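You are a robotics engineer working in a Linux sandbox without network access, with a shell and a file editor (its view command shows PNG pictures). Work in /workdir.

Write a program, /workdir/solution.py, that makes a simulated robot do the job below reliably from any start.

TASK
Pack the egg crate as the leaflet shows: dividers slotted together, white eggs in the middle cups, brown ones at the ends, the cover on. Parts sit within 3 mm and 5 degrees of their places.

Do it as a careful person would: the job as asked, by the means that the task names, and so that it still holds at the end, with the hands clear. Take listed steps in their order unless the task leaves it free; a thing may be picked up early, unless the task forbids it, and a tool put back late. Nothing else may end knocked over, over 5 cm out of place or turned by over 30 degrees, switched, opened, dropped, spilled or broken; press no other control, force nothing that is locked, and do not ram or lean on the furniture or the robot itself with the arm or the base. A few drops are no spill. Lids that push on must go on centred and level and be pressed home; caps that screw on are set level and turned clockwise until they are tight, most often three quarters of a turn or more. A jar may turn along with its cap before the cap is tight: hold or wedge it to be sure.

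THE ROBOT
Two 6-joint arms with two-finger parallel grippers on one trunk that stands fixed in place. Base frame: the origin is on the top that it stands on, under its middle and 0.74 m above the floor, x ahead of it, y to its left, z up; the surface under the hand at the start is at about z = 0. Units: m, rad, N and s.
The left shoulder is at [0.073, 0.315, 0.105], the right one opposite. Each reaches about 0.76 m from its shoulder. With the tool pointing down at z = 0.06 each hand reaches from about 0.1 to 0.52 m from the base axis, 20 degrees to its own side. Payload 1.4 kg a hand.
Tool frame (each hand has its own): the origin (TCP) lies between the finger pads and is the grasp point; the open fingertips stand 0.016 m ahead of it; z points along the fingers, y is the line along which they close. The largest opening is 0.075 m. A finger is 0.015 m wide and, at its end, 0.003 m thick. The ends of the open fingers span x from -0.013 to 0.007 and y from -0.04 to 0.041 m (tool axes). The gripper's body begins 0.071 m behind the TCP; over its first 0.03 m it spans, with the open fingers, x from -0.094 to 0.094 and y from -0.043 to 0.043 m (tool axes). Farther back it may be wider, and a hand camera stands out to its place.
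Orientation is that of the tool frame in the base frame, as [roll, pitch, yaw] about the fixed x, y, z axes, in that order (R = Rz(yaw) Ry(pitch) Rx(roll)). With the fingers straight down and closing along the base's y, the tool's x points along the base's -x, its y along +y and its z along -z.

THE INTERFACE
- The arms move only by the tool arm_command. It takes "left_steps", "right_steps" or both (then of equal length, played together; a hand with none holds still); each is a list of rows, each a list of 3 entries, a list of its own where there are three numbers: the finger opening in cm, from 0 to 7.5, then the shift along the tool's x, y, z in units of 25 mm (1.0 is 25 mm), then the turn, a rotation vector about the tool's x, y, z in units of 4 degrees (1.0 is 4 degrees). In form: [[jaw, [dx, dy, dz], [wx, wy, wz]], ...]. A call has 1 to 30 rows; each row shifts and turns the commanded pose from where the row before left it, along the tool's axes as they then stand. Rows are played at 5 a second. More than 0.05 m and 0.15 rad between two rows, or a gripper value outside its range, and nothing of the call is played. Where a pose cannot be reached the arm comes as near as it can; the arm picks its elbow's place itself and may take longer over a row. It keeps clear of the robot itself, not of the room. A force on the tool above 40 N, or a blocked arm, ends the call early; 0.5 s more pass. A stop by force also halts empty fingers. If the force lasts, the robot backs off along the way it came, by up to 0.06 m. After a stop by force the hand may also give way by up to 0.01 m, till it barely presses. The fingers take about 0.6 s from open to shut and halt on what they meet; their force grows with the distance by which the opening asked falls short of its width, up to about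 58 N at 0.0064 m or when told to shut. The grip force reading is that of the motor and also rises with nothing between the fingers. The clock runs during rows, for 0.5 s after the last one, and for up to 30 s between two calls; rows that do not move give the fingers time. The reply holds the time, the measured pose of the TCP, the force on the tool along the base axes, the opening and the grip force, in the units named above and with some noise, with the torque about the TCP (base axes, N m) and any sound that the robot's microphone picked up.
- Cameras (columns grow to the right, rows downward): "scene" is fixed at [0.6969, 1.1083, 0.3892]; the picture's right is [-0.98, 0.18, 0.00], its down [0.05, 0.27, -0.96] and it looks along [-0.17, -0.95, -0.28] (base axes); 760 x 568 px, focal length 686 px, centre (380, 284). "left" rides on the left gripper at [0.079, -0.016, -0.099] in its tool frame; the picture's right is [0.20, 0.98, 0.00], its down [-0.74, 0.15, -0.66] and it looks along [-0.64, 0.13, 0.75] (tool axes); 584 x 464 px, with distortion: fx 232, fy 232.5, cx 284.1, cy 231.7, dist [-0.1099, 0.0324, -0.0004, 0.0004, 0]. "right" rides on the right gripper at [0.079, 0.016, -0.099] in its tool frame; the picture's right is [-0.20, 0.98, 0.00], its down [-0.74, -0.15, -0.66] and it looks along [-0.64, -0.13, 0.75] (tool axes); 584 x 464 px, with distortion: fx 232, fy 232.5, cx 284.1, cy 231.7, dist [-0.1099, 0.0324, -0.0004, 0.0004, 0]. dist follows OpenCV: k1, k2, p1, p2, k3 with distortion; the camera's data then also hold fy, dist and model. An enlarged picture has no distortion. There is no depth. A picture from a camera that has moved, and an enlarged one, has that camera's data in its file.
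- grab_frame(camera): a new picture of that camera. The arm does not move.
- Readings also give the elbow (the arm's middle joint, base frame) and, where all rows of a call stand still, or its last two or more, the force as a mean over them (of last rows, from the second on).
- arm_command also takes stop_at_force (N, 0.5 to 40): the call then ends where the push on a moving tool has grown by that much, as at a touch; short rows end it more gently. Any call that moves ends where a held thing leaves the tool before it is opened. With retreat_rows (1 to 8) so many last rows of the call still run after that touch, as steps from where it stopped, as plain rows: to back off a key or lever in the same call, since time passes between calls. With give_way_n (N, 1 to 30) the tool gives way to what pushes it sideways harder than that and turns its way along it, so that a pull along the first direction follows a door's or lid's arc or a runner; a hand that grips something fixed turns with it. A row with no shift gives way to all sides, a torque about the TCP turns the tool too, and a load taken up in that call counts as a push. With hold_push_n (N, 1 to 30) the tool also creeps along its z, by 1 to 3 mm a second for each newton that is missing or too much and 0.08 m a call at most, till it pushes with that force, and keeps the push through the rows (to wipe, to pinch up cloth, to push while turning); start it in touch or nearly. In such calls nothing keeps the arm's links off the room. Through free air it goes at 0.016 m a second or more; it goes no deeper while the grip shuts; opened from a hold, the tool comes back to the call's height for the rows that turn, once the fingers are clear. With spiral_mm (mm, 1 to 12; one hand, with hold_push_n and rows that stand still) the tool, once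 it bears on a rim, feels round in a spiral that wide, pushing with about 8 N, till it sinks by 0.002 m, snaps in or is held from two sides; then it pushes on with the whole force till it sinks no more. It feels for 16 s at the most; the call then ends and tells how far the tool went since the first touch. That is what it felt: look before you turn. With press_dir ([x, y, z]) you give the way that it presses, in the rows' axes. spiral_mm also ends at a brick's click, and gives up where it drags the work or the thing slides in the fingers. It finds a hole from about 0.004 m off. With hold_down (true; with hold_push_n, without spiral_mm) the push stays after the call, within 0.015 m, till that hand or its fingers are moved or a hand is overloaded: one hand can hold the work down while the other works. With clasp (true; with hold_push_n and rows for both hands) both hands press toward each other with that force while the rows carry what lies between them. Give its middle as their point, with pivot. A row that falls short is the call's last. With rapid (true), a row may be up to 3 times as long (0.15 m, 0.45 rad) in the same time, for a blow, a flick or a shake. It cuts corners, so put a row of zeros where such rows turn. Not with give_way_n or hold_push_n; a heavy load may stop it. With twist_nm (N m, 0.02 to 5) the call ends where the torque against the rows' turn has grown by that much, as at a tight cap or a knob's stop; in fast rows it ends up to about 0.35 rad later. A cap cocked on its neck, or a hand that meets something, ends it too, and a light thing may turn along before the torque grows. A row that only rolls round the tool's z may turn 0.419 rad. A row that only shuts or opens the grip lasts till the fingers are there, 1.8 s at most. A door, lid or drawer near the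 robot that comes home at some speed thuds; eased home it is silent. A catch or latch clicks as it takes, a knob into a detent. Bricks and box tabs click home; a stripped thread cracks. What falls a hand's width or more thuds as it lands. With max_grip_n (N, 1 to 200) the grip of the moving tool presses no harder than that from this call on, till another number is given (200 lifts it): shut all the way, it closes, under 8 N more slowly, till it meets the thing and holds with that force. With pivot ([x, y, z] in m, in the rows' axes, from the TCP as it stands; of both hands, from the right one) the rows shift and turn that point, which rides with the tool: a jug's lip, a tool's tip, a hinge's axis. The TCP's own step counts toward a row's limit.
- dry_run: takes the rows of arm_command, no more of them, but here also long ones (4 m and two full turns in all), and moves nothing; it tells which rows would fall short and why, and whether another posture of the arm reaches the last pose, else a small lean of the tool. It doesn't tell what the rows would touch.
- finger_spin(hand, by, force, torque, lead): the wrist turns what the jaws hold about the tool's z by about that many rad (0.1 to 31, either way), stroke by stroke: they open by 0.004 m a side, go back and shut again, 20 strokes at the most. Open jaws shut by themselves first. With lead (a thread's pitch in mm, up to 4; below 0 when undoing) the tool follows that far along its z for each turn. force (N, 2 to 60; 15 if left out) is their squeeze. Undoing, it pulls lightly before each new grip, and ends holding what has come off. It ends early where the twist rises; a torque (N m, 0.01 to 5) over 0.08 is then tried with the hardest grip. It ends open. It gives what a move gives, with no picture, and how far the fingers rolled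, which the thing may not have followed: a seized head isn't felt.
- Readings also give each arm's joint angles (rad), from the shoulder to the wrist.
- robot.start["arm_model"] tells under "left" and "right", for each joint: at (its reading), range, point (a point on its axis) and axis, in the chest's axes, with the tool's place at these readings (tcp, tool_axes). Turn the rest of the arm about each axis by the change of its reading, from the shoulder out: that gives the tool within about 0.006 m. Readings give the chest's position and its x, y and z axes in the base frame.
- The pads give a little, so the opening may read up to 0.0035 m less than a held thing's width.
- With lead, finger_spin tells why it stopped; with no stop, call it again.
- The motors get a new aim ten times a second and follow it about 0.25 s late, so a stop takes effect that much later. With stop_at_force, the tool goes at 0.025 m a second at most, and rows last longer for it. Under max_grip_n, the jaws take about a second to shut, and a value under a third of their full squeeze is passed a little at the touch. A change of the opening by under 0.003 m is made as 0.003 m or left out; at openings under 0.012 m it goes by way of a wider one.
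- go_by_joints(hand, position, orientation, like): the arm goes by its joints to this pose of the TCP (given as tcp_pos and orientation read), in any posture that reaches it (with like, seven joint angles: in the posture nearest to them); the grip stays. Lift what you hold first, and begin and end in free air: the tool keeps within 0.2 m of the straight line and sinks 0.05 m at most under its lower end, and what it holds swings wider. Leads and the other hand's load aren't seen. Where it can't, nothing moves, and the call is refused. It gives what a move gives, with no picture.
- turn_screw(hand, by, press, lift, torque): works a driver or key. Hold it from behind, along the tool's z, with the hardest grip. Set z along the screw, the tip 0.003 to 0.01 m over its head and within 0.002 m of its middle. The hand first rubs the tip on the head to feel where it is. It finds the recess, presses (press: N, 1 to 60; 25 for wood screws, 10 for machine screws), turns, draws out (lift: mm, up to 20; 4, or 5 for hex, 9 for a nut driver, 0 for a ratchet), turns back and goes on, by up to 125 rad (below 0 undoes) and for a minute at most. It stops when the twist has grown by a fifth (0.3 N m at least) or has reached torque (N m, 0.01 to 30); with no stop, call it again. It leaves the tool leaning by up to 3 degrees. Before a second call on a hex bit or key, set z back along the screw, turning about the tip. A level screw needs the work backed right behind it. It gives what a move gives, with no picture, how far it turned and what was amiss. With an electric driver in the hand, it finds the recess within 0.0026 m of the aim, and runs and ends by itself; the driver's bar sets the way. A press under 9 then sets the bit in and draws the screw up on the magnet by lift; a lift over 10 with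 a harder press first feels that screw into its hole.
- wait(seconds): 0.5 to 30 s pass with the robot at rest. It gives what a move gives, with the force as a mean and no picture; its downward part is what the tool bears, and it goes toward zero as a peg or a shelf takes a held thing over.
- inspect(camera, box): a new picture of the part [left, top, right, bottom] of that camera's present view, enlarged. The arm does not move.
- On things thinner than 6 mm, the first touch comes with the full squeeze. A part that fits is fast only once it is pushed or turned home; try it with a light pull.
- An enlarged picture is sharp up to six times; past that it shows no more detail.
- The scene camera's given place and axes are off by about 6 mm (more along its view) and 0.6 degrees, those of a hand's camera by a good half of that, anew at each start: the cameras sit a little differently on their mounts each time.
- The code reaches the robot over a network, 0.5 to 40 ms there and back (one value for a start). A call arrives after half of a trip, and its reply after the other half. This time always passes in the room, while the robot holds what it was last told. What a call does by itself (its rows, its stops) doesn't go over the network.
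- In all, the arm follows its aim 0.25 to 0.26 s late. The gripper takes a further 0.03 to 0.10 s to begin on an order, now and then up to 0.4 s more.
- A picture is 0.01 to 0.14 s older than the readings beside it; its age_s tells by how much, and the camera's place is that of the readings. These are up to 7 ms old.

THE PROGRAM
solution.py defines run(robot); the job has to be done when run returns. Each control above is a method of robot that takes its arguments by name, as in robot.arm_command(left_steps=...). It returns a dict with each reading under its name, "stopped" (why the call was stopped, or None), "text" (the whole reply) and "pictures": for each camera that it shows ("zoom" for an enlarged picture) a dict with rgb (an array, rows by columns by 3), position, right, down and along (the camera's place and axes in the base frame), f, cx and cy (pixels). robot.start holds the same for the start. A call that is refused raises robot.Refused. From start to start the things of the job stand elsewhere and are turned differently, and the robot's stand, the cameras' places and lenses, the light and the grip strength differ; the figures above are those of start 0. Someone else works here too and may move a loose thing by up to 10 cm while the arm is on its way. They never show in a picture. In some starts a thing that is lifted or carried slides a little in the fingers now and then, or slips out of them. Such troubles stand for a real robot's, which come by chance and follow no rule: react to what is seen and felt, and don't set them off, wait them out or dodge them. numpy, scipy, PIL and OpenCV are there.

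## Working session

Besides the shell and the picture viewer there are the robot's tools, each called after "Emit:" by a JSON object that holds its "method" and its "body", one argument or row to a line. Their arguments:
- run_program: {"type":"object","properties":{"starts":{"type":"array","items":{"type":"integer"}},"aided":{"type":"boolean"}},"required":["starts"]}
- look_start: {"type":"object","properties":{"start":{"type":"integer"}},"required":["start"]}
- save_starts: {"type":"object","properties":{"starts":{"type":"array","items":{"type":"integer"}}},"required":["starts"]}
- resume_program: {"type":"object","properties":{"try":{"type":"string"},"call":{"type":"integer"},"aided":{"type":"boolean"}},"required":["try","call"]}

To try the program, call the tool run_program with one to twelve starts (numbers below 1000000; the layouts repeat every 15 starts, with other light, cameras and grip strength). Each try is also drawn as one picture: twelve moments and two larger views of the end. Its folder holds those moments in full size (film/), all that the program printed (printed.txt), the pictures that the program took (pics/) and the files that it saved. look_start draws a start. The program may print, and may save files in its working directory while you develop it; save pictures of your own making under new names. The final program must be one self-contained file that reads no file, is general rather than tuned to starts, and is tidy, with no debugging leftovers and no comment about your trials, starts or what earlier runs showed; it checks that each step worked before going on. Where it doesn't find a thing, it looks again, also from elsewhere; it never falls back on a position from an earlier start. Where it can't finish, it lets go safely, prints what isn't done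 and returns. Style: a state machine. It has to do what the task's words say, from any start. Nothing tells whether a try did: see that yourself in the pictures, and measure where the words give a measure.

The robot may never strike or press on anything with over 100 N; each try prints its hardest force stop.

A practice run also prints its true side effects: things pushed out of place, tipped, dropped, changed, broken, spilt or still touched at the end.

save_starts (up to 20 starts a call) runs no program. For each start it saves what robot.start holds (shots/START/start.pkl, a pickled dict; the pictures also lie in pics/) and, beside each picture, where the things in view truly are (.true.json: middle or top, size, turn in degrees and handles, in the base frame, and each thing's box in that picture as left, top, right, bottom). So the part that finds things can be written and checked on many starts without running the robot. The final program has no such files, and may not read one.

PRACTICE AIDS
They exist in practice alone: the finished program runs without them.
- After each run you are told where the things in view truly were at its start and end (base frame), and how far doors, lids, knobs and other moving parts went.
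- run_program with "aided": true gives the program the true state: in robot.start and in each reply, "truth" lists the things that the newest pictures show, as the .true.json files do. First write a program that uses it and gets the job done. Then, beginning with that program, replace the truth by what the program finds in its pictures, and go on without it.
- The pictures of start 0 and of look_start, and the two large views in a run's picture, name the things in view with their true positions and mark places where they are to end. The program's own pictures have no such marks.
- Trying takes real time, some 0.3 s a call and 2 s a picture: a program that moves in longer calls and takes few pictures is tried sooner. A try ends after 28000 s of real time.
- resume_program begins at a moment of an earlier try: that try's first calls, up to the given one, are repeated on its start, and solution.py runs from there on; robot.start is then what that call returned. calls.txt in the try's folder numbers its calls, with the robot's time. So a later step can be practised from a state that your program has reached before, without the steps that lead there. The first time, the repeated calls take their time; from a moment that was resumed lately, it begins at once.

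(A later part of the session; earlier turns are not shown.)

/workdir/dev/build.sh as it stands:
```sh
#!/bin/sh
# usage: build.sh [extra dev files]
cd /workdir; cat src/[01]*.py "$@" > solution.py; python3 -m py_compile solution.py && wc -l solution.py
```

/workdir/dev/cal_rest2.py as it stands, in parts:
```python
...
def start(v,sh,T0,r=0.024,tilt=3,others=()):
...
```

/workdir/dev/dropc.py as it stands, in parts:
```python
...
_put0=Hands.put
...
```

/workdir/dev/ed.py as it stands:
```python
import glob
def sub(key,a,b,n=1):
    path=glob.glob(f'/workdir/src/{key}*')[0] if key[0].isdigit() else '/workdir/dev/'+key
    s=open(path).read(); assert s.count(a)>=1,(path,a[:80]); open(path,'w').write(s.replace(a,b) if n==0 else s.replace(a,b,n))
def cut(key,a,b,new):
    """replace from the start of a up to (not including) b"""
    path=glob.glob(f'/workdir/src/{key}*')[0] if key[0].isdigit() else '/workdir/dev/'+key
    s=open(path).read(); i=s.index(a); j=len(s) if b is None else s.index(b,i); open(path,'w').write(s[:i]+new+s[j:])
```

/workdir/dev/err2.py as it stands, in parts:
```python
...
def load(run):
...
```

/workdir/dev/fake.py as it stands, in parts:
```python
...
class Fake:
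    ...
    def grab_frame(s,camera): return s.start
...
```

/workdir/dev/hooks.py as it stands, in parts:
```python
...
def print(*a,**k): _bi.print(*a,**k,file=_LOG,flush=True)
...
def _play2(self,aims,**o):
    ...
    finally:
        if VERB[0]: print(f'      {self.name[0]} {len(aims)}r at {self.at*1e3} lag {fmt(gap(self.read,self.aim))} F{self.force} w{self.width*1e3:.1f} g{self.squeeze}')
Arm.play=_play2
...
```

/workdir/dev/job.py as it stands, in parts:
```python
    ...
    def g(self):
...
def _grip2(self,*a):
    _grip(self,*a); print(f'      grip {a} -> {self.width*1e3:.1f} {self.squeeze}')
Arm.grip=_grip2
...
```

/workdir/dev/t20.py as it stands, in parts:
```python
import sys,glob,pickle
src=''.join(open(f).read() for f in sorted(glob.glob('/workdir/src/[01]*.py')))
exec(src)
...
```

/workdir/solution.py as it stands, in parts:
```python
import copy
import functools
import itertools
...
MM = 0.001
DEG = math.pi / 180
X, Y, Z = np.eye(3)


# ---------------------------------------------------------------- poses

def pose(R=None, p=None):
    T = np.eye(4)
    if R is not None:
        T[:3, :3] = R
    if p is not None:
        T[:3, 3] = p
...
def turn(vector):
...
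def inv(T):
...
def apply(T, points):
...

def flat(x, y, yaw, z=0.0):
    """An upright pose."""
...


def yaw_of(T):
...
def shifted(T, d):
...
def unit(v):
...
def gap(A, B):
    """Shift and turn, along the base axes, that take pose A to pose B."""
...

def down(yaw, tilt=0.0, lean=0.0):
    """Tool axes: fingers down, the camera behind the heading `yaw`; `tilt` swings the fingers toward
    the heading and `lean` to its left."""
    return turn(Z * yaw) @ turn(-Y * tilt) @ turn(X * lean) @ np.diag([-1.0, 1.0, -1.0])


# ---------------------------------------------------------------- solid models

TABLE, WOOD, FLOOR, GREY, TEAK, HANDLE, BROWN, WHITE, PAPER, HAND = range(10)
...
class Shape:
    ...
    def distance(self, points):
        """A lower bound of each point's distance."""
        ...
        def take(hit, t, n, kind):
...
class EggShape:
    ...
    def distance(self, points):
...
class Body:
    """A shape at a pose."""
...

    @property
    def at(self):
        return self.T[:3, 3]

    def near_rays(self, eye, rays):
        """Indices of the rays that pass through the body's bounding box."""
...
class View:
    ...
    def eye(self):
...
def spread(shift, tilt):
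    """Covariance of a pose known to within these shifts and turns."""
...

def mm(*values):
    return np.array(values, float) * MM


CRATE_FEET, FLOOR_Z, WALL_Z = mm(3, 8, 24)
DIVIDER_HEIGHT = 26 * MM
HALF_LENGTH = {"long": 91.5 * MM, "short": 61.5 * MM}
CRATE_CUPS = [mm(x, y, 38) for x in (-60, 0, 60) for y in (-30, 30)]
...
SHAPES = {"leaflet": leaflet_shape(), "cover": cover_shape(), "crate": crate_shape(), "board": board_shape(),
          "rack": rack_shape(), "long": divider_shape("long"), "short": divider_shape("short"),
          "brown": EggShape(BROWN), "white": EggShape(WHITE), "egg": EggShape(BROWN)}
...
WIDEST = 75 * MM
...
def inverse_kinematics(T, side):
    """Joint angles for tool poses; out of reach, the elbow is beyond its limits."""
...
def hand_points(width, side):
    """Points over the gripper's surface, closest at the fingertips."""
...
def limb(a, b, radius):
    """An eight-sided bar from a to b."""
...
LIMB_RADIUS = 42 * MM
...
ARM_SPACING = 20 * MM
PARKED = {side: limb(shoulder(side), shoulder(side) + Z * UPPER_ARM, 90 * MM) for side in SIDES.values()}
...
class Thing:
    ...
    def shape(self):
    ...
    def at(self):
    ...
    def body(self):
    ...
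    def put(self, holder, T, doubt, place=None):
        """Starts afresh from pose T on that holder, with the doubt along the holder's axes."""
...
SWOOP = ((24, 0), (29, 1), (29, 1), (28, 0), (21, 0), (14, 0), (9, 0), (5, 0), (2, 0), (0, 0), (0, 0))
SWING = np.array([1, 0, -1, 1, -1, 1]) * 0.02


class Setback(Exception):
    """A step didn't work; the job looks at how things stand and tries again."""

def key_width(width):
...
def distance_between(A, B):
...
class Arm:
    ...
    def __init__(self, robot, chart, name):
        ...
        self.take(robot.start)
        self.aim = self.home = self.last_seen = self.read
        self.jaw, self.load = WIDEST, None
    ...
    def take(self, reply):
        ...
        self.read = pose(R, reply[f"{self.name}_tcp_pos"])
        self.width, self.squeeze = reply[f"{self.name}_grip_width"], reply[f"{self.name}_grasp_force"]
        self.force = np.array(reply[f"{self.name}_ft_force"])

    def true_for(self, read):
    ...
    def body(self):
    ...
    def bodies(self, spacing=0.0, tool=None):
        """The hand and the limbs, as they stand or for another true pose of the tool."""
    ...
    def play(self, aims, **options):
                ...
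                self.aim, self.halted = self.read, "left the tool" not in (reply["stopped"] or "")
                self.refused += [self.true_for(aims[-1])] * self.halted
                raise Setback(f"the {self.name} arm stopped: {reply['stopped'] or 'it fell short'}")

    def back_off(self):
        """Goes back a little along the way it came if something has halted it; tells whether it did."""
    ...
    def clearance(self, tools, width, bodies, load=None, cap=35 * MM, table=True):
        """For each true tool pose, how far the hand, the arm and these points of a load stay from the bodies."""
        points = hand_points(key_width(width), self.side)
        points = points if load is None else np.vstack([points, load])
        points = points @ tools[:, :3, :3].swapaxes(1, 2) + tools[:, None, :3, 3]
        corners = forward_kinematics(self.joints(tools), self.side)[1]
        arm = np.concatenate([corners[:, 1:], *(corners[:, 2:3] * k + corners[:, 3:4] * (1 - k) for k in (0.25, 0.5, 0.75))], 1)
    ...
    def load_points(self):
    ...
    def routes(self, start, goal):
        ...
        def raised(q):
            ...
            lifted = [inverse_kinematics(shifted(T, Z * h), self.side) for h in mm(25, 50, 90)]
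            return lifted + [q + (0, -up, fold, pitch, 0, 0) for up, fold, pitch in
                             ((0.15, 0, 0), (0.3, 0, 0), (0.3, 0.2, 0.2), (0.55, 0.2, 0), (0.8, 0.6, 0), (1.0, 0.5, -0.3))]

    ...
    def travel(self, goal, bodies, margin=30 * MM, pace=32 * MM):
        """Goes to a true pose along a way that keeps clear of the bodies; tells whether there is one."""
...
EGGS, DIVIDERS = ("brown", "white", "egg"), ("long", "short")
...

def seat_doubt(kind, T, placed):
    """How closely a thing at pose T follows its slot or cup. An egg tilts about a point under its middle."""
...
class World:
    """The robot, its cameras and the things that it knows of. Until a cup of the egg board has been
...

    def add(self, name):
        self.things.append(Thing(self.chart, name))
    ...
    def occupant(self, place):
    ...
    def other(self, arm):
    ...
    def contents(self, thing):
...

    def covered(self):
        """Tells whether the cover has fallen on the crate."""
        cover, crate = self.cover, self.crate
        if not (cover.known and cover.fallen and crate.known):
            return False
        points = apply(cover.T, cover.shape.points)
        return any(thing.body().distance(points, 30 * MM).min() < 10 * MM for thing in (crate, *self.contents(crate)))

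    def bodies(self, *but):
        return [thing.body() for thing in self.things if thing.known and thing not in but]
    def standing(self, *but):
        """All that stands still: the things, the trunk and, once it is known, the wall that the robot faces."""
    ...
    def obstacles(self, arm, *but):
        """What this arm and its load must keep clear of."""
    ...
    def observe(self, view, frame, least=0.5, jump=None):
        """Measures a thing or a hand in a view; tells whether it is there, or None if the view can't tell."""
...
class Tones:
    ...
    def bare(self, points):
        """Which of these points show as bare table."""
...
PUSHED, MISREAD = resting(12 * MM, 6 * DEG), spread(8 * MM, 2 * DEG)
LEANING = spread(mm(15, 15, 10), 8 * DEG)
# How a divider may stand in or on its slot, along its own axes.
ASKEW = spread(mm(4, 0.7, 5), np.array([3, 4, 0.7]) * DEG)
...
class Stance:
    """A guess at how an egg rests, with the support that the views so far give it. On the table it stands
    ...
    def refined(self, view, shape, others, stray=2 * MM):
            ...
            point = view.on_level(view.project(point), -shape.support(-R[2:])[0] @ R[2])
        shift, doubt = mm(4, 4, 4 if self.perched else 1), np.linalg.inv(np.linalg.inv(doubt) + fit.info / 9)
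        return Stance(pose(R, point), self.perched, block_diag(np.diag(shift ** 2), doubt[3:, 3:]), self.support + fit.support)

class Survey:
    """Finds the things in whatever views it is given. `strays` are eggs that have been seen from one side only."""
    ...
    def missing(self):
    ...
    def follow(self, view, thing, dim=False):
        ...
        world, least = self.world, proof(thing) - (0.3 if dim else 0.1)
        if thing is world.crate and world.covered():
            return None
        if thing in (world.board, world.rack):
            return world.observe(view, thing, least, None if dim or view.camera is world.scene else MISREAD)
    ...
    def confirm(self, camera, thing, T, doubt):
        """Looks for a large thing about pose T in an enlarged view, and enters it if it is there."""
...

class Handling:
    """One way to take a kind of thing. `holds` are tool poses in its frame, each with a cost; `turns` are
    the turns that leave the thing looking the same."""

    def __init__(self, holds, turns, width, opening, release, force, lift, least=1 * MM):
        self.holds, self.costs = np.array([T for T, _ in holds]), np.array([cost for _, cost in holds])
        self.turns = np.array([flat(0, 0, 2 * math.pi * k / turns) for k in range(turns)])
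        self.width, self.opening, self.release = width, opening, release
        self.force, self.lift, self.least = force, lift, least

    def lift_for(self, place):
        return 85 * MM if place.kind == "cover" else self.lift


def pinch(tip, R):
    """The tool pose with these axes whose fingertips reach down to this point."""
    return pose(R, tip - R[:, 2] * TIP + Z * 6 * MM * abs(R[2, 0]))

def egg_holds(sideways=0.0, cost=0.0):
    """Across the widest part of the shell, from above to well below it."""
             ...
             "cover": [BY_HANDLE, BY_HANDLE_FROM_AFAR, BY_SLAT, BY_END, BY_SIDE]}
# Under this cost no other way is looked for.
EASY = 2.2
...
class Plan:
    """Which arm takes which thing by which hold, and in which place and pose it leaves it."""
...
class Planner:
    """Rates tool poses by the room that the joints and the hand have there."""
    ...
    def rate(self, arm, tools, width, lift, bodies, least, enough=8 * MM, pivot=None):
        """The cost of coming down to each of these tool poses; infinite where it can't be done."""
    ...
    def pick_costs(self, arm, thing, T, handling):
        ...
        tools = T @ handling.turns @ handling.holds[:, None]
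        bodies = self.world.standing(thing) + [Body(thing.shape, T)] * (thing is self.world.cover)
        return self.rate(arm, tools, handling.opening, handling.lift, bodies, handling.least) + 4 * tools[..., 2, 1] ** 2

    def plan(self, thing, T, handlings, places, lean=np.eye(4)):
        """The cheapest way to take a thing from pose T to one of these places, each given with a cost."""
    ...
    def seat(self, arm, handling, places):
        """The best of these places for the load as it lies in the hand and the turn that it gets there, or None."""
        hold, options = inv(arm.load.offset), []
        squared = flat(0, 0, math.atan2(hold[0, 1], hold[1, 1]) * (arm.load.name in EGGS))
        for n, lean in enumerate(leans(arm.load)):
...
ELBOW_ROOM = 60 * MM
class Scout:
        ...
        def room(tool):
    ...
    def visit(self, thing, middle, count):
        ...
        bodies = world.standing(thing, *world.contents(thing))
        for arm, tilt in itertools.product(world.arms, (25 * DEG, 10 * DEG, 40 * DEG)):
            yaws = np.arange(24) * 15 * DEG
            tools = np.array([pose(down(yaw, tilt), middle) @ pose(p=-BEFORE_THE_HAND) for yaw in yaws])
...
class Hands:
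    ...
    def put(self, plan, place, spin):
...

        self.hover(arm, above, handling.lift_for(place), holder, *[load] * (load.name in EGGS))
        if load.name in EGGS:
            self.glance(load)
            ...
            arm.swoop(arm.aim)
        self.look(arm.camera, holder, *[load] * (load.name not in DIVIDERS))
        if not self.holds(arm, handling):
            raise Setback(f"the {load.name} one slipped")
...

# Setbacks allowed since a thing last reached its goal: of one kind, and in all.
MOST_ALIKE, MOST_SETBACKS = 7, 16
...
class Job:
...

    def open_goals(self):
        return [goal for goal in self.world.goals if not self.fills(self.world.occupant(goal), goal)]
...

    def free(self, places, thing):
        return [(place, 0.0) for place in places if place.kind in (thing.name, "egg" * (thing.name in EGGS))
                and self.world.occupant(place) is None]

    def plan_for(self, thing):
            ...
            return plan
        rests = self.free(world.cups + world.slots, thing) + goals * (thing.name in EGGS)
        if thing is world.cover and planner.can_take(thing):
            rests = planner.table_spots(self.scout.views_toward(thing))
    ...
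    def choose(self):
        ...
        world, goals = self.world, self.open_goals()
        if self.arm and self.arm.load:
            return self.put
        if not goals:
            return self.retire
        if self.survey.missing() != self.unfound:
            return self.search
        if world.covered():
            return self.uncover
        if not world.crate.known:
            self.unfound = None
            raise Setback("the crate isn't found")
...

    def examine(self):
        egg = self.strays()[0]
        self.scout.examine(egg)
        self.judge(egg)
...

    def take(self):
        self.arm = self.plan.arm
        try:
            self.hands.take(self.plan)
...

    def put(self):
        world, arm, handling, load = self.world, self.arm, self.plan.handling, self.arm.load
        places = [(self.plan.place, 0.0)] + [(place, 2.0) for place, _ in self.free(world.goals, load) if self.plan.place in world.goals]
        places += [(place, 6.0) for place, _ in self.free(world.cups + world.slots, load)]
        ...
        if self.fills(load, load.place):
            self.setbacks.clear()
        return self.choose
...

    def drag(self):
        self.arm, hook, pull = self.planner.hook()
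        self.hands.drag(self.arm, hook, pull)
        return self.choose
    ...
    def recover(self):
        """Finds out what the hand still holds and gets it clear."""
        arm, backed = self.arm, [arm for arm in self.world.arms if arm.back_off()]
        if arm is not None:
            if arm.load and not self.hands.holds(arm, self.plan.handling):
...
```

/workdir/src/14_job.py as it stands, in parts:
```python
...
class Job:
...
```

```bash
cd /workdir && python3 -c "
import pickle; d=pickle.load(open('shots/0/start.pkl','rb')); print([k for k in d])" && cat > /tmp/e.py <<'EOF'
exec(open('/workdir/dev/ed.py').read())
cut('08','    def covered(self):','    def bodies(self, *but):','''    def covered(self):
        """Tells whether the cover sits on the crate or has fallen on it."""
        cover, crate = self.cover, self.crate
        if not (cover.known and cover.fallen and crate.known):
            return cover in self.contents(crate)
        points = apply(cover.T, cover.shape.points)
        return any(thing.body().distance(points, 30 * MM).min() < 10 * MM for thing in (crate, *self.contents(crate)))

''')
sub('08','''    def add(self, name):''','''    @property
    def time(self):
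        return max(arm.time for arm in self.arms)

    def add(self, name):''')
sub('10','''        if thing is world.crate and world.covered():
            return None
''','''        if thing is world.crate and world.covered():
            return world.observe(view, thing, least) or None
''')
sub('07','''        self.width, self.squeeze = reply[f"{self.name}_grip_width"], reply[f"{self.name}_grasp_force"]
''','''        self.time, self.width = reply["t"], reply[f"{self.name}_grip_width"]
''')
sub('07','self.aim = self.home = self.last_seen','self.aim = self.last_seen')
sub('hooks.py',' g{self.squeeze}','')
sub('job.py',' {self.squeeze}','')
sub('11','''        hold, options = inv(arm.load.offset), []
''','''        hold, options = inv(arm.load.offset), [(np.inf, None, None)]
''')
sub('12','''        for arm, tilt in itertools.product(world.arms, (25 * DEG, 10 * DEG, 40 * DEG)):
''','''        for arm, tilt in itertools.product((arm for arm in world.arms if not arm.load), degrees(25, 10, 40)):
''')
cut('14','# Setbacks allowed','    def open_goals','''# The setbacks and the seconds allowed since a thing last reached its goal.
MOST_SETBACKS, PATIENCE = 16, 900
MOST_STEPS, MOST_RESEATS = 300, 12


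class Job:
    """The state machine: each state is a method that returns the next state."""

    def __init__(self, robot):
        self.world = World(robot)
        self.survey, self.planner = Survey(self.world), Planner(self.world)
        self.scout = Scout(self.world, self.survey)
        self.hands = Hands(self.world, self.survey, self.scout)
        self.plan, self.arm, self.unfound, self.inspected = None, None, None, False
        self.setbacks, self.reseats, self.last_success = 0, 0, self.world.time

    def run(self):
        state = self.search
        for step in itertools.count():
            try:
                state = state()
            except (Setback, self.world.robot.Refused) as trouble:
                print(f"Setback: {trouble}.")
                self.setbacks += 1
                state = None if state == self.retire else self.recover
            if state is None:
                return self.report()
            if state == self.choose and self.stalled() or self.setbacks > 2 * MOST_SETBACKS or step > MOST_STEPS:
                state = self.retire

    def stalled(self):
        return self.setbacks > MOST_SETBACKS or self.world.time > self.last_success + PATIENCE

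''')
sub('14','''        if self.arm and self.arm.load:
            return self.put
        if not goals:
            return self.retire
        if self.survey.missing() != self.unfound:
            return self.search
        if world.covered():
''','''        if not goals:
            return self.retire
        if self.survey.missing() != self.unfound:
            return self.search
        if self.arm and self.arm.load:
            return self.put
        if world.cover.fallen and world.covered():
''')
sub('14','            self.setbacks.clear()','            self.setbacks, self.last_success = 0, world.time')
sub('01','''def down(yaw, tilt=0.0, lean=0.0):
    """Tool axes: fingers down, the camera behind the heading `yaw`; `tilt` swings the fingers toward
    the heading and `lean` to its left."""
    return turn(Z * yaw) @ turn(-Y * tilt) @ turn(X * lean) @''','''def down(yaw, tilt):
    """Tool axes: fingers down, the camera behind the heading `yaw`; `tilt` swings the fingers toward it."""
    return turn(Z * yaw) @ turn(-Y * tilt) @''')
sub('04','''def mm(*values):
    return np.array(values, float) * MM


''','')
sub('01','''X, Y, Z = np.eye(3)
''','''X, Y, Z = np.eye(3)


def mm(*values):
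    return np.array(values, float) * MM


def degrees(*values):
    return np.array(values, float) * DEG
''')
import re,glob
for f in glob.glob('/workdir/src/[01]*.py'):
    s=open(f).read(); t=re.sub(r'np\.array\(\[([-\d., ]+)\]\) \* DEG',r'degrees(\1)',s)
    if t!=s: open(f,'w').write(t)
EOF
python3 /tmp/e.py; sh dev/build.sh; python3 - <<'EOF'
import ast,collections
s=open('/workdir/solution.py').read(); t=ast.parse(s)
used=collections.Counter()
for n in ast.walk(t):
    if isinstance(n,ast.Name) and isinstance(n.ctx,ast.Load): used[n.id]+=1
    if isinstance(n,ast.Attribute) and isinstance(n.ctx,ast.Load): used[n.attr]+=1
for n in ast.walk(t):
    if isinstance(n,(ast.FunctionDef,ast.ClassDef)) and not used[n.name] and not n.name.startswith('__'): print('def',n.name)
    if isinstance(n,ast.Name) and isinstance(n.ctx,ast.Store) and not used[n.id] and n.id!='_': print('name',n.id,n.lineno)
    if isinstance(n,ast.Attribute) and isinstance(n.ctx,ast.Store) and not used[n.attr]: print('attr',n.attr,n.lineno)
    if isinstance(n,ast.FunctionDef):
        loc={x.id for x in ast.walk(n) if isinstance(x,ast.Name) and isinstance(x.ctx,ast.Load)}
        for a in n.args.args:
            if a.arg not in loc and a.arg!='self': print('arg',n.name,a.arg)
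        for x in ast.walk(n):
            if isinstance(x,ast.Name) and isinstance(x.ctx,ast.Store) and x.id not in loc and x.id!='_': print('local',n.name,x.id)
EOF
grep -n '.\{121,\}' src/*.py | sed 's/^src.//' 
```

```text
['stopped', 'text', 't', 'left_tcp_pos', 'left_orientation', 'left_ft_force', 'left_wrist_torque', 'left_grip_width', 'left_grasp_force', 'left_joint angles', 'left_elbow', 'right_tcp_pos', 'right_orientation', 'right_ft_force', 'right_wrist_torque', 'right_grip_width', 'right_grasp_force', 'right_joint angles', 'right_elbow', 'chest position', 'chest axes', 'pictures', 'arm_model']
2520 solution.py
arg edges eye
name DIVIDER_HEIGHT 539
03_view.py:69:    return np.concatenate([cv2.remap(image, part, None, cv2.INTER_LINEAR, borderMode=cv2.BORDER_REPLICATE) for part in parts])
07_arm.py:140:        return [Body(self.body().shape, tool), *(limb(a, b, LIMB_RADIUS + spacing) for a, b in zip(corners, corners[1:]))]
07_arm.py:222:        postures = [inverse_kinematics(shifted(aim, Z * height * MM), self.side) + share * SWING for height, share in SWOOP]
07_arm.py:237:        arm = np.concatenate([corners[:, 1:], *(corners[:, 2:3] * k + corners[:, 3:4] * (1 - k) for k in (0.25, 0.5, 0.75))], 1)
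07_arm.py:249:        points = hand_points(key_width(width), self.side) @ tools[:, :3, :3].swapaxes(1, 2) + tools[:, None, :3, 3] - corners[:, :1]
07_arm.py:263:                             ((0.15, 0, 0), (0.3, 0, 0), (0.3, 0.2, 0.2), (0.55, 0.2, 0), (0.8, 0.6, 0), (1.0, 0.5, -0.3))]
07_arm.py:272:        return sorted(routes, key=lambda route: np.linalg.norm(np.diff(route, axis=0) * (1, 1.3, 1, 0.5, 0.4, 0.3), axis=1).sum())
08_world.py:150:            lowest = [apply(T, frame.shape.points)[:, 2].min() for T in (wider.T, frame.place.T)] if frame.place else (0, 0)
09_find.py:23:        paper = np.isin(index, [k for k, body in enumerate(known) if body.shape is SHAPES["leaflet"]]) & (surface == PAPER)
09_find.py:52:        tone = (red - green / 4 - 0.055) / 0.04 if kind == "brown" else np.minimum(-red - green - 0.3, light + 0.1) / 0.1
10_survey.py:60:        return Stance(pose(R, point), self.perched, block_diag(np.diag(shift ** 2), doubt[3:, 3:]), self.support + fit.support)
10_survey.py:116:            seen = thing.found = self.confirm(view.camera, thing, thing.T, world.chart.doubt(thing, view.camera) + PUSHED)
10_survey.py:142:        starts = [flat(*(thing.at[:2] + aside), yaw_of(thing.T)) for aside in mm((0, 0), (45, 0), (-45, 0), (0, 45), (0, -45))]
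11_plan.py:49:                    for tilt in tilts(0, 65) for x in (-50, -62, -74)], 2, 26 * MM, 48 * MM, 44 * MM, 200, 40 * MM, least=3 * MM)
11_plan.py:54:HANDLINGS = {"long": [BY_EDGE], "short": [BY_EDGE], "white": [BY_SHELL, BY_SHELL_TIGHTLY], "brown": [BY_SHELL, BY_SHELL_TIGHTLY],
11_plan.py:122:        return self.rate(arm, tools, handling.opening, handling.lift, bodies, handling.least) + 4 * tools[..., 2, 1] ** 2
11_plan.py:135:                plans.append(Plan(total[k], arm, thing, handling, hold, place, place.T @ handling.turns[put[k].argmin()] @ lean))
11_plan.py:169:                options.append((costs.min() + extra + (n and 1.5 + n / 10), place, handling.turns[costs.argmin()] @ lean @ squared))
11_plan.py:180:        grid = np.stack(np.meshgrid(np.arange(0.1, 1.0, 0.01), np.arange(-0.9, 1.1, 0.01), 0.0, indexing="ij"), -1)[:, :, 0]
11_plan.py:188:        spots = np.array([flat(x, y, yaw) for x, y, _ in grid[::3, ::3][bare[::3, ::3]] for yaw in np.arange(12) * 15 * DEG])
11_plan.py:198:            if ease[k] > 0.15 and len(chosen) < count and all(distance_between(spots[k], spots[i]) > 70 * MM for i in chosen):
11_plan.py:222:                total = np.where(catches, cost, np.inf) + self.rate(arm, pose(p=toward * length) @ tools, 0.0, 40 * MM, bodies, 6 * MM)
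12_scout.py:36:            return arm.clearance(tools, WIDEST, other.bodies(ARM_SPACING, tool), arm.load_points(), 2 * ELBOW_ROOM, table=False).min()
12_scout.py:42:        aside = sorted((tool for tool in aside if tool is not None), key=lambda tool: 0.02 * distance_between(tool, other.T) - room(tool))
12_scout.py:90:            for k in np.flatnonzero((room > 0.12) & (arm.clearance(tools, WIDEST, [*world.standing(), PARKED[-arm.side]]) > 28 * MM)):
13_hands.py:86:        yaws = sorted((FACING - facing, -FACING - facing), key=abs) * (load.name in DIVIDERS and abs(facing) < 0.75 * FACING)
13_hands.py:130:        off = gap(np.eye(4), inv(arm.T) @ above(0)) * ((1, 0, 1, 0, 1, 0) if build(thing) == "flat" else (1, 0, 1, 1, 1, 1))
14_job.py:124:        places = [(self.plan.place, 0.0)] + [(place, 2.0) for place, _ in self.free(world.goals, load) if self.plan.place in world.goals]
```

```bash
cd /workdir && cat > /tmp/e.py <<'EOF'
exec(open('/workdir/dev/ed.py').read())
sub('01','import copy\n','''"""Packs the egg crate: the long divider, the two short ones, the eggs by colour, then the cover.

Each part has a solid model, whose edges are fitted to the pictures. A Kalman filter joins these fits into one
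map of the parts, the cameras and the errors of the arms. A planner picks the arm, the hold and the way; the
hand looks before it grips, feels each part into its seat and looks again afterward. `Job`, at the end of the
file, is the state machine that orders these steps and recovers from those that fail.
"""
import copy
''')
sub('02','''# ---------------------------------------------------------------- solid models''','''# ---------------------------------------------------------------- solid models''')
sub('04','DIVIDER_HEIGHT = 26 * MM\n','')
sub('03','''    return np.concatenate([cv2.remap(image, part, None, cv2.INTER_LINEAR, borderMode=cv2.BORDER_REPLICATE) for part in parts])''',
'''    return np.concatenate([cv2.remap(image, part, None, cv2.INTER_LINEAR, borderMode=cv2.BORDER_REPLICATE)
                           for part in parts])''')
sub('07','''        return [Body(self.body().shape, tool), *(limb(a, b, LIMB_RADIUS + spacing) for a, b in zip(corners, corners[1:]))]''',
'''        limbs = [limb(a, b, LIMB_RADIUS + spacing) for a, b in zip(corners, corners[1:])]
        return [Body(self.body().shape, tool), *limbs]''')
sub('07','''        postures = [inverse_kinematics(shifted(aim, Z * height * MM), self.side) + share * SWING for height, share in SWOOP]''',
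'''        postures = [inverse_kinematics(shifted(aim, Z * height * MM), self.side) + share * SWING
                    for height, share in SWOOP]''')
sub('07','''        arm = np.concatenate([corners[:, 1:], *(corners[:, 2:3] * k + corners[:, 3:4] * (1 - k) for k in (0.25, 0.5, 0.75))], 1)''',
'''        forearm = [corners[:, 2:3] * k + corners[:, 3:4] * (1 - k) for k in (0.25, 0.5, 0.75)]
        arm = np.concatenate([corners[:, 1:], *forearm], 1)''')
sub('07','''        points = hand_points(key_width(width), self.side) @ tools[:, :3, :3].swapaxes(1, 2) + tools[:, None, :3, 3] - corners[:, :1]
        return np.linalg.norm(np.cross(points, unit(corners[:, 1:2] - corners[:, :1])), axis=-1).min(1)''',
'''        points = apply_each(tools, hand_points(key_width(width), self.side)) - corners[:, :1]
        return np.linalg.norm(np.cross(points, unit(corners[:, 1:2] - corners[:, :1])), axis=-1).min(1)''')
sub('07','''        points = points if load is None else np.vstack([points, load])
        points = points @ tools[:, :3, :3].swapaxes(1, 2) + tools[:, None, :3, 3]
''','''        points = apply_each(tools, points if load is None else np.vstack([points, load]))
''')
sub('01','''def flat(x, y''','''def apply_each(poses, points):
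    return points @ poses[:, :3, :3].swapaxes(1, 2) + poses[:, None, :3, 3]


def flat(x, y''')
sub('07','''            return lifted + [q + (0, -up, fold, pitch, 0, 0) for up, fold, pitch in
                             ((0.15, 0, 0), (0.3, 0, 0), (0.3, 0.2, 0.2), (0.55, 0.2, 0), (0.8, 0.6, 0), (1.0, 0.5, -0.3))]''',
'''            return lifted + [q + (0, -up, fold, pitch, 0, 0) for up, fold, pitch in DETOURS]''')
sub('07','''SWING = np.array([1, 0, -1, 1, -1, 1]) * 0.02
''','''SWING = np.array([1, 0, -1, 1, -1, 1]) * 0.02
# Ways to get the hand over things: how far the shoulder rises, the elbow folds and the wrist pitches.
DETOURS = ((0.15, 0, 0), (0.3, 0, 0), (0.3, 0.2, 0.2), (0.55, 0.2, 0), (0.8, 0.6, 0), (1.0, 0.5, -0.3))
JOINT_WEIGHTS = (1, 1.3, 1, 0.5, 0.4, 0.3)
''')
sub('07','np.diff(route, axis=0) * (1, 1.3, 1, 0.5, 0.4, 0.3), axis=1)','np.diff(route, axis=0) * JOINT_WEIGHTS, axis=1)')
sub('08','''            lowest = [apply(T, frame.shape.points)[:, 2].min() for T in (wider.T, frame.place.T)] if frame.place else (0, 0)
            sunk = lowest[0] < lowest[1] - 2 * MM
''','''            sunk = frame.place and underside(frame, wider.T) < underside(frame, frame.place.T) - 2 * MM
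''')
sub('08','''def seat_doubt(''','''def underside(thing, T):
    return apply(T, thing.shape.points)[:, 2].min()


def seat_doubt(''')
sub('09','''        paper = np.isin(index, [k for k, body in enumerate(known) if body.shape is SHAPES["leaflet"]]) & (surface == PAPER)''',
'''        leaflet = [k for k, body in enumerate(known) if body.shape is SHAPES["leaflet"]]
        paper = np.isin(index, leaflet) & (surface == PAPER)''')
sub('09','''        tone = (red - green / 4 - 0.055) / 0.04 if kind == "brown" else np.minimum(-red - green - 0.3, light + 0.1) / 0.1
        return np.clip(np.minimum(tone, (warmth''','''        tones = {"brown": (red - green / 4 - 0.055) / 0.04, "white": np.minimum(-red - green - 0.3, light + 0.1) / 0.1}
        return np.clip(np.minimum(tones[kind], (warmth''')
sub('10','''        shift, doubt = mm(4, 4, 4 if self.perched else 1), np.linalg.inv(np.linalg.inv(doubt) + fit.info / 9)
        return Stance(pose(R, point), self.perched, block_diag(np.diag(shift ** 2), doubt[3:, 3:]), self.support + fit.support)''',
'''        tilt_doubt = np.linalg.inv(np.linalg.inv(doubt) + fit.info / 9)[3:, 3:]
        doubt = block_diag(np.diag(mm(4, 4, 4 if self.perched else 1) ** 2), tilt_doubt)
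        return Stance(pose(R, point), self.perched, doubt, self.support + fit.support)''')
sub('10','''            seen = thing.found = self.confirm(view.camera, thing, thing.T, world.chart.doubt(thing, view.camera) + PUSHED)''',
'''            doubt = world.chart.doubt(thing, view.camera) + PUSHED
            seen = thing.found = self.confirm(view.camera, thing, thing.T, doubt)''')
sub('10','''        starts = [flat(*(thing.at[:2] + aside), yaw_of(thing.T)) for aside in mm((0, 0), (45, 0), (-45, 0), (0, 45), (0, -45))]''',
'''        starts = [flat(*(thing.at[:2] + aside), yaw_of(thing.T)) for aside in BOUNCES]''')
sub('10','''LEANING = spread(mm(15, 15, 10), 8 * DEG)
''','''LEANING, BOUNCES = spread(mm(15, 15, 10), 8 * DEG), mm((0, 0), (45, 0), (-45, 0), (0, 45), (0, -45))
''')
cut('11','class Handling:','def pinch(','''class Handling:
    """One way to take a kind of thing. `holds` are tool poses in its frame, each with a cost; `turns` are
    the turns that leave the thing looking the same. In mm are given: its `width` between the fingers, their
    `opening` before the grip and at its `release`, the `lift` that frees it and the `least` room for the hand."""

    def __init__(self, holds, width, opening, release, lift, least=1, turns=2, force=200):
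        self.holds, self.costs = np.array([T for T, _ in holds]), np.array([cost for _, cost in holds])
        self.turns = np.array([flat(0, 0, 2 * math.pi * k / turns) for k in range(turns)])
        self.width, self.opening, self.release, self.lift, self.least = mm(width, opening, release, lift, least)
        self.force = force

    def lift_for(self, place):
        return 85 * MM if place.kind == "cover" else self.lift


''')
cut('11','def egg_holds(','# Under this cost','''def egg_holds(cost):
    """Across the widest part of the shell, from above to well below it."""
    axes = [down(0, tilt) for tilt in np.arange(-90, 131, 10) * DEG]
    return [(pose(R, mm(0, 0, 3.5) - R @ mm(-3.5, 0, 8)), cost) for R in axes]


def tilts(low, high):
    return np.arange(low, high + 1, 5) * DEG


BY_EDGE = Handling([(pinch(mm(x, 0, 13), down(0, tilt)), abs(x) / 125)
                    for tilt in tilts(-15, 45) for x in (0, -8, 8, -15, 15)],
                   width=4, opening=34, release=12, lift=55)
BY_SHELL = Handling(egg_holds(0), width=43, opening=60, release=52, lift=55, turns=24, force=14)
BY_SHELL_TIGHTLY = Handling(egg_holds(1), width=43, opening=50, release=50, lift=55, least=-4, turns=24, force=14)
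BY_HANDLE = Handling([(pinch(mm(x, 0, 77), down(0, tilt)), abs(x) / 40)
                      for tilt in tilts(-20, 35) for x in (0, 8, -8)],
                     width=16, opening=44, release=40, lift=45)
BY_HANDLE_FROM_AFAR = Handling([(pinch(mm(x, 0, 78), down(0, tilt)), abs(x) / 40)
                                for tilt in tilts(0, 70) for x in (0, -8, -20)],
                               width=16, opening=44, release=40, lift=45)
BY_SLAT = Handling([(pinch(mm(x, 0, 58), down(0, tilt)), 0.6 + abs(x) / 60)
                    for tilt in tilts(0, 65) for x in (-50, -62, -74)],
                   width=26, opening=48, release=44, lift=40, least=3)
BY_END = Handling([(pinch(mm(x, y, 50), down(math.pi / 2, tilt)), 1.5)
                   for tilt in tilts(0, 55) for x in (-101.5, 101.5) for y in (-34, -28, -22, 30, 38)],
                  width=6, opening=30, release=26, lift=40, least=3)
BY_SIDE = Handling([(pinch(mm(x, y, 56), down(0, tilt)), 1.8 + abs(x) / 100)
                    for tilt in tilts(0, 65) for x in (0, -25, -50) for y in (-63.5, 63.5)],
                   width=22, opening=44, release=40, lift=40, least=3)
# The first ways bring a thing to its goal; the others will do to bring it nearer.
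HANDLINGS = {"long": [BY_EDGE], "short": [BY_EDGE],
             "white": [BY_SHELL, BY_SHELL_TIGHTLY], "brown": [BY_SHELL, BY_SHELL_TIGHTLY],
             "cover": [BY_HANDLE, BY_HANDLE_FROM_AFAR, BY_SLAT, BY_END, BY_SIDE]}
''')
sub('11','''        return self.rate(arm, tools, handling.opening, handling.lift, bodies, handling.least) + 4 * tools[..., 2, 1] ** 2''',
'''        askew = 4 * tools[..., 2, 1] ** 2
        return self.rate(arm, tools, handling.opening, handling.lift, bodies, handling.least) + askew''')
sub('11','''                plans.append(Plan(total[k], arm, thing, handling, hold, place, place.T @ handling.turns[put[k].argmin()] @ lean))''',
'''                rest = place.T @ handling.turns[put[k].argmin()] @ lean
                plans.append(Plan(total[k], arm, thing, handling, hold, place, rest))''')
sub('11','''                options.append((costs.min() + extra + (n and 1.5 + n / 10), place, handling.turns[costs.argmin()] @ lean @ squared))''',
'''                spin = handling.turns[costs.argmin()] @ lean @ squared
                options.append((costs.min() + extra + (n and 1.5 + n / 10), place, spin))''')
sub('11','''        grid = np.stack(np.meshgrid(np.arange(0.1, 1.0, 0.01), np.arange(-0.9, 1.1, 0.01), 0.0, indexing="ij"), -1)[:, :, 0]''',
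'''        grid = np.array([[(x, y, 0.0) for y in np.arange(-0.9, 1.1, 0.01)] for x in np.arange(0.1, 1.0, 0.01)])''')
sub('11','''        spots = np.array([flat(x, y, yaw) for x, y, _ in grid[::3, ::3][bare[::3, ::3]] for yaw in np.arange(12) * 15 * DEG])''',
'''        middles = grid[::3, ::3][bare[::3, ::3]]
        spots = np.reshape([flat(x, y, yaw) for x, y, _ in middles for yaw in np.arange(12) * 15 * DEG], (-1, 4, 4))''')
sub('11','''            if ease[k] > 0.15 and len(chosen) < count and all(distance_between(spots[k], spots[i]) > 70 * MM for i in chosen):
''','''            apart = (distance_between(spots[k], spots[i]) > 70 * MM for i in chosen)
            if ease[k] > 0.15 and len(chosen) < count and all(apart):
''')
sub('11','''                total = np.where(catches, cost, np.inf) + self.rate(arm, pose(p=toward * length) @ tools, 0.0, 40 * MM, bodies, 6 * MM)
''','''                at_end = self.rate(arm, pose(p=toward * length) @ tools, 0.0, 40 * MM, bodies, 6 * MM)
                total = np.where(catches, cost, np.inf) + at_end
''')
sub('12','''            return arm.clearance(tools, WIDEST, other.bodies(ARM_SPACING, tool), arm.load_points(), 2 * ELBOW_ROOM, table=False).min()''',
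'''            bodies = other.bodies(ARM_SPACING, tool)
            return arm.clearance(tools, WIDEST, bodies, arm.load_points(), 2 * ELBOW_ROOM, table=False).min()''')
sub('12','''        aside = sorted((tool for tool in aside if tool is not None), key=lambda tool: 0.02 * distance_between(tool, other.T) - room(tool))
        any(other.travel(tool, world.obstacles(other)) for tool in aside[:4])
''','''        aside = [tool for tool in aside if tool is not None]
        for tool in sorted(aside, key=lambda tool: 0.02 * distance_between(tool, other.T) - room(tool))[:4]:
            if other.travel(tool, world.obstacles(other)):
                break
''')
sub('12','''            for k in np.flatnonzero((room > 0.12) & (arm.clearance(tools, WIDEST, [*world.standing(), PARKED[-arm.side]]) > 28 * MM)):''',
'''            clear = arm.clearance(tools, WIDEST, [*world.standing(), PARKED[-arm.side]])
            for k in np.flatnonzero((room > 0.12) & (clear > 28 * MM)):''')
sub('13','''        yaws = sorted((FACING - facing, -FACING - facing), key=abs) * (load.name in DIVIDERS and abs(facing) < 0.75 * FACING)
''','''        edge_on = load.name in DIVIDERS and abs(facing) < 0.75 * FACING
        yaws = sorted((FACING - facing, -FACING - facing), key=abs) if edge_on else []
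''')
sub('13','''        off = gap(np.eye(4), inv(arm.T) @ above(0)) * ((1, 0, 1, 0, 1, 0) if build(thing) == "flat" else (1, 0, 1, 1, 1, 1))
''','''        kept = (1, 0, 1, 0, 1, 0) if build(thing) == "flat" else (1, 0, 1, 1, 1, 1)
        off = gap(np.eye(4), inv(arm.T) @ above(0)) * kept
''')
sub('14','''        places = [(self.plan.place, 0.0)] + [(place, 2.0) for place, _ in self.free(world.goals, load) if self.plan.place in world.goals]
        places += [(place, 6.0) for place, _ in self.free(world.cups + world.slots, load)]
''','''        places = [(self.plan.place, 0.0)]
        if self.plan.place in world.goals:
            places += self.free(world.goals, load, cost=2.0)
        places += self.free(world.cups + world.slots, load, cost=6.0)
''')
sub('14','''    def free(self, places, thing):
        return [(place, 0.0) for place in places if place.kind in (thing.name, "egg" * (thing.name in EGGS))
                and self.world.occupant(place) is None]
''','''    def free(self, places, thing, cost=0.0):
        """Those of the places that are empty and take this thing, each with a cost."""
        kinds = (thing.name, "egg") if thing.name in EGGS else (thing.name,)
        return [(place, cost) for place in places if place.kind in kinds and self.world.occupant(place) is None]
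''')
sub('14','''        rests = self.free(world.cups + world.slots, thing) + goals * (thing.name in EGGS)
''','''        rests = self.free(world.cups + world.slots, thing) + (goals if thing.name in EGGS else [])
''')
sub('14','''    def examine(self):
''','''    def examine(self):
        """Finds out how an egg rests that isn't where it was put."""
''')
sub('14','''    def take(self):
''','''    def take(self):
        """Picks the planned thing up; a hold that fails is less likely to be chosen again."""
''')
sub('14','''    def put(self):
''','''    def put(self):
        """Puts the load in its planned place, or in another if it has come to lie otherwise in the hand."""
''')
sub('14','''    def drag(self):
''','''    def drag(self):
        """Draws the cover nearer, since no hand can take it where it stands."""
''')
sub('14','''        arm, backed = self.arm, [arm for arm in self.world.arms if arm.back_off()]
''','''        backed = [arm for arm in self.world.arms if arm.back_off()]
        arm = self.arm
''')
sub('13','''        self.hover(arm, above, handling.lift_for(place), holder, *[load] * (load.name in EGGS))
''','''        self.hover(arm, above, handling.lift_for(place), holder, *([load] if load.name in EGGS else []))
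''')
sub('13','''        self.look(arm.camera, holder, *[load] * (load.name not in DIVIDERS))
''','''        self.look(arm.camera, holder, *([] if load.name in DIVIDERS else [load]))
''')
sub('11','''        bodies = self.world.standing(thing) + [Body(thing.shape, T)] * (thing is self.world.cover)
''','''        bodies = self.world.standing(thing) + ([Body(thing.shape, T)] if thing is self.world.cover else [])
''')
sub('07','''                self.refused += [self.true_for(aims[-1])] * self.halted
''','''                if self.halted:
                    self.refused.append(self.true_for(aims[-1]))
''')
EOF
python3 /tmp/e.py; sh dev/build.sh; grep -n '.\{121,\}' src/*.py | sed 's/^src.//'; python3 dev/t23.py | grep -v "^  "| cut -c1-150;  grep -n "^ *#" solution.py | grep -v -- "----" | cut -c1-150
```

```text
2565 solution.py
-170 left BY_SHELL_TIGHTLY c6.57 tilt 37 hold [-4.484 -2.589 10.531] -> brown [385.661 312.869] -112 | right BY_SHELL c4.98 tilt 20 hold [-8.418 -2.25
-87 None | right BY_SHELL_TIGHTLY c9.66 tilt 31 hold [-6.928  4.     7.   ] -> egg [211.    125.309] -135 0.9s
93 None | right BY_SHELL c5.72 tilt 14 hold [-8.715  0.     2.947] -> egg [155.846 -40.154] -135 2.2s
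10 left BY_SHELL c3.99 tilt 37 hold [-8.093  2.168  5.961] -> brown [385.661 312.869] -112 | right BY_SHELL c3.14 tilt 44 hold [-7.823  0.     7.379] 
112:# Colour of each surface: log lightness, log red/green, log green/blue.
554:# Divider frames lie in the middle of the lower edge, x along the divider.
628:# The bench stands against a wall. The board and the rack are screwed down lengthwise, this far from it.
640:# Joints: swing, shoulder, elbow, wrist pitch, wrist bend, roll.
643:# With the elbow straighter than this, the hand is slow to come to rest where its readings say.
645:# With the wrist nearer than this to the swing's axis, the arm can't follow its rows.
651:# Cross-sections of a finger: z, then its span in x and in y from the pad's face.
766:# The robot itself keeps its arms well apart; this is the room that each takes up when it stands aside.
922:# A swoop's rows: the height over its end, and the share of a swing of the joints that hardly moves the hand.
925:# Ways to get the hand over things: how far the shoulder rises, the elbow folds and the wrist pitches.
1492:# How a divider may stand in or on its slot, along its own axes.
1494:# The share of its edges that must show for a thing to count as found.
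1784:# The first ways bring a thing to its goal; the others will do to bring it nearer.
1788:# Under this cost no other way is looked for.
1970:# Arms and headings (in degrees) from which the table is looked over.
1972:# A point beyond the open fingers that the hand's camera sees well.
2102:# How a thing may lie in the fingers when they have shut, and how it may slide later; about the TCP.
2107:# The height over its seat at which a thing may first touch, and how widely it feels round when blocked.
2111:# The angle to the line of sight at which a divider shows well enough.
2113:# Multiples of these numbers fill a box evenly.
2161:                # Deep in its grooves it shows too little to be missed; only a clear fit counts.
2227:        # Shutting centres the thing, and squares it if it is flat.
2321:                # One end has gone in alone, so the load has turned in the fingers.
2367:# The setbacks and the seconds allowed since a thing last reached its goal.
```

```bash
cd /workdir && cat > dev/lose.py <<'EOF'

# makes the program forget the crate once for each kind of load
_done=set(); _put0=Hands.put
def _put_lose(self,plan,place,spin):
    k=plan.thing.name
    if k in('short','brown','cover') and place in self.world.goals and k not in _done:
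        _done.add(k); self.world.crate.found=False; raise Setback('injected loss of the crate')
    return _put0(self,plan,place,spin)
Hands.put=_put_lose
EOF
sh dev/build.sh dev/hooks.py dev/lose.py dev/job.py
```

```text
2746 solution.py
```

Emit:
{"method": "run_program", "body": {
  "starts": [62],
  "aided": true
}}

```text
start 62: the program ran to its end; ended at 449 s after 365 calls; force stops 0; side effects: none; picture: runs/060_start62/film.png
truly, at the start (base frame, m): egg crate middle [0.405, 0.184, 0.014], turned -94.0 degrees; long divider middle [0.583, 0.364, 0.019], turned -135.0 degrees; short divider middle [0.52, 0.428, 0.019], turned -135.0 degrees; short divider middle [0.552, 0.396, 0.019], turned -135.0 degrees; brown hen egg middle [0.211, -0.056, 0.038], turned -135.0 degrees; white hen egg middle [0.267, -0.001, 0.038], turned -135.0 degrees; brown hen egg middle [0.156, -0.111, 0.038], turned -135.0 degrees; brown hen egg middle [0.211, 0.054, 0.038], turned -135.0 degrees; white hen egg middle [0.101, -0.056, 0.038], turned -135.0 degrees; brown hen egg middle [0.156, -0.001, 0.038], turned -135.0 degrees; crate cover middle [0.778, 0.288, 0.047], turned -179.0 degrees; leaflet middle [0.57, -0.136, 0.133], turned -134.0 degrees
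truly, at the end (base frame, m): egg crate middle [0.405, 0.184, 0.014], turned -94.0 degrees; long divider middle [0.405, 0.184, 0.024], turned 86.0 degrees; short divider middle [0.403, 0.153, 0.024], turned 176.0 degrees; short divider middle [0.407, 0.214, 0.024], turned 176.0 degrees; brown hen egg middle [0.439, 0.241, 0.041], turned -125.0 degrees; white hen egg middle [0.375, 0.186, 0.041], turned -138.0 degrees; brown hen egg middle [0.43, 0.122, 0.041], turned -109.0 degrees; brown hen egg middle [0.379, 0.246, 0.041], turned -124.0 degrees; white hen egg middle [0.434, 0.182, 0.041], turned -107.0 degrees; brown hen egg middle [0.37, 0.126, 0.041], turned -109.0 degrees; crate cover middle [0.403, 0.183, 0.058], turned 86.0 degrees; leaflet middle [0.57, -0.136, 0.133], turned -134.0 degrees
setbacks 3 reseats 0 open [] calls 365 cpu 83
```

Emit:
{"method": "resume_program", "body": {
  "try": "057_start64",
  "call": 279,
  "aided": true
}}

```text
start 64: the program crashed; ended at 356 s after 0 calls; force stops 0; side effects: none; picture: runs/061_start64/film.png
truly, at the start (base frame, m): egg crate middle [0.391, 0.246, 0.014], turned -112.0 degrees; long divider middle [0.583, 0.435, 0.019], turned -135.0 degrees; short divider middle [0.52, 0.499, 0.019], turned -135.0 degrees; short divider middle [0.552, 0.467, 0.019], turned -135.0 degrees; brown hen egg middle [0.211, 0.015, 0.038], turned -135.0 degrees; white hen egg middle [0.267, 0.07, 0.038], turned -135.0 degrees; brown hen egg middle [0.156, -0.04, 0.038], turned -135.0 degrees; brown hen egg middle [0.211, 0.125, 0.038], turned -135.0 degrees; white hen egg middle [0.101, 0.015, 0.038], turned -135.0 degrees; brown hen egg middle [0.156, 0.07, 0.038], turned -135.0 degrees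; crate cover middle [0.747, 0.358, 0.047], turned -147.0 degrees; leaflet middle [0.499, -0.087, 0.133], turned -138.0 degrees
truly, at the end (base frame, m): egg crate middle [0.391, 0.246, 0.014], turned -112.0 degrees; long divider middle [0.391, 0.245, 0.024], turned -112.0 degrees; short divider middle [0.402, 0.273, 0.024], turned 158.0 degrees; short divider middle [0.38, 0.218, 0.024], turned 158.0 degrees; brown hen egg middle [0.386, 0.312, 0.041], turned -52.0 degrees; white hen egg middle [0.363, 0.257, 0.041], turned -156.0 degrees; brown hen egg middle [0.082, -0.173, 0.021], turned -87.0 degrees; brown hen egg middle [0.34, 0.201, 0.041], turned -67.0 degrees; white hen egg middle [0.418, 0.234, 0.041], turned 38.0 degrees; brown hen egg middle [0.441, 0.29, 0.041], turned -36.0 degrees; crate cover middle [0.747, 0.358, 0.047], turned -147.0 degrees; leaflet middle [0.499, -0.087, 0.133], turned -138.0 degrees
Traceback (most recent call last):
  File "solution.py", line 2603, in run
    try: body(Spy(robot))
         ~~~~^^^^^^^^^^^^
  File "solution.py", line 2741, in _body
    job=Job(robot)
  File "solution.py", line 2376, in __init__
    self.world = World(robot)
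                 ~~~~~^^^^^^^
  File "solution.py", line 1252, in __init__
    self.scene = SceneCamera(robot, self.chart)
                 ~~~~~~~~~~~^^^^^^^^^^^^^^^^^^^
  File "solution.py", line 904, in __init__
    self.name, self.whole = "scene", View(robot.start["pictures"]["scene"])
                                          ~~~~~~~~~~~~~~~~~~~~~~~^^^^^^^^^
KeyError: 'scene'
```

```bash
cd /workdir && cat > dev/resume.py <<'EOF'

# for resume_program: robot.start gets all three pictures
_winit=World.__init__
def _winit2(self,robot):
    pics={c:robot.grab_frame(camera=c) for c in('scene','left','right')}
    robot.start={**pics['right'],'pictures':{c:r['pictures'][c] for c,r in pics.items()}}
    _winit(self,robot)
World.__init__=_winit2
EOF
cat > dev/only_egg.py <<'EOF'

_choose0=Job.choose
def _choose1(self):
    if [g.kind for g in self.open_goals()]==['cover']: return self.retire
    return _choose0(self)
Job.choose=_choose1
EOF
sh dev/build.sh dev/hooks.py dev/resume.py dev/only_egg.py dev/job.py
```

```text
2751 solution.py
```

Emit:
{"method": "resume_program", "body": {
  "try": "057_start64",
  "call": 279,
  "aided": true
}}

```text
start 64: the program crashed; ended at 356 s after 3 calls; force stops 0; side effects: none; picture: runs/062_start64/film.png
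truly, at the start (base frame, m): egg crate middle [0.391, 0.246, 0.014], turned -112.0 degrees; long divider middle [0.583, 0.435, 0.019], turned -135.0 degrees; short divider middle [0.52, 0.499, 0.019], turned -135.0 degrees; short divider middle [0.552, 0.467, 0.019], turned -135.0 degrees; brown hen egg middle [0.211, 0.015, 0.038], turned -135.0 degrees; white hen egg middle [0.267, 0.07, 0.038], turned -135.0 degrees; brown hen egg middle [0.156, -0.04, 0.038], turned -135.0 degrees; brown hen egg middle [0.211, 0.125, 0.038], turned -135.0 degrees; white hen egg middle [0.101, 0.015, 0.038], turned -135.0 degrees; brown hen egg middle [0.156, 0.07, 0.038], turned -135.0 degrees; crate cover middle [0.747, 0.358, 0.047], turned -147.0 degrees; leaflet middle [0.499, -0.087, 0.133], turned -138.0 degrees
truly, at the end (base frame, m): egg crate middle [0.391, 0.246, 0.014], turned -112.0 degrees; long divider middle [0.391, 0.245, 0.024], turned -112.0 degrees; short divider middle [0.402, 0.273, 0.024], turned 158.0 degrees; short divider middle [0.38, 0.218, 0.024], turned 158.0 degrees; brown hen egg middle [0.386, 0.312, 0.041], turned -52.0 degrees; white hen egg middle [0.363, 0.257, 0.041], turned -156.0 degrees; brown hen egg middle [0.082, -0.173, 0.021], turned -87.0 degrees; brown hen egg middle [0.34, 0.201, 0.041], turned -67.0 degrees; white hen egg middle [0.418, 0.234, 0.041], turned 38.0 degrees; brown hen egg middle [0.441, 0.29, 0.041], turned -36.0 degrees; crate cover middle [0.747, 0.358, 0.047], turned -147.0 degrees; leaflet middle [0.499, -0.087, 0.133], turned -138.0 degrees
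Traceback (most recent call last):
  File "solution.py", line 2603, in run
    try: body(Spy(robot))
         ~~~~^^^^^^^^^^^^
  File "solution.py", line 2746, in _body
    job=Job(robot)
  File "solution.py", line 2376, in __init__
    self.world = World(robot)
                 ~~~~~^^^^^^^
  File "solution.py", line 2688, in _winit2
    _winit(self,robot)
    ~~~~~~^^^^^^^^^^^^
  File "solution.py", line 1253, in __init__
    self.arms = [Arm(robot, self.chart, name) for name in SIDES]
                 ~~~^^^^^^^^^^^^^^^^^^^^^^^^^
  File "solution.py", line 976, in __init__
    self.take(robot.start)
    ~~~~~~~~~^^^^^^^^^^^^^
  File "solution.py", line 987, in take
    R = Rotation.from_euler("xyz", reply[f"{self.name}_orientation"]).as_matrix()
                                   ~~~~~^^^^^^^^^^^^^^^^^^^^^^^^^^^^
KeyError: 'left_orientation'
```

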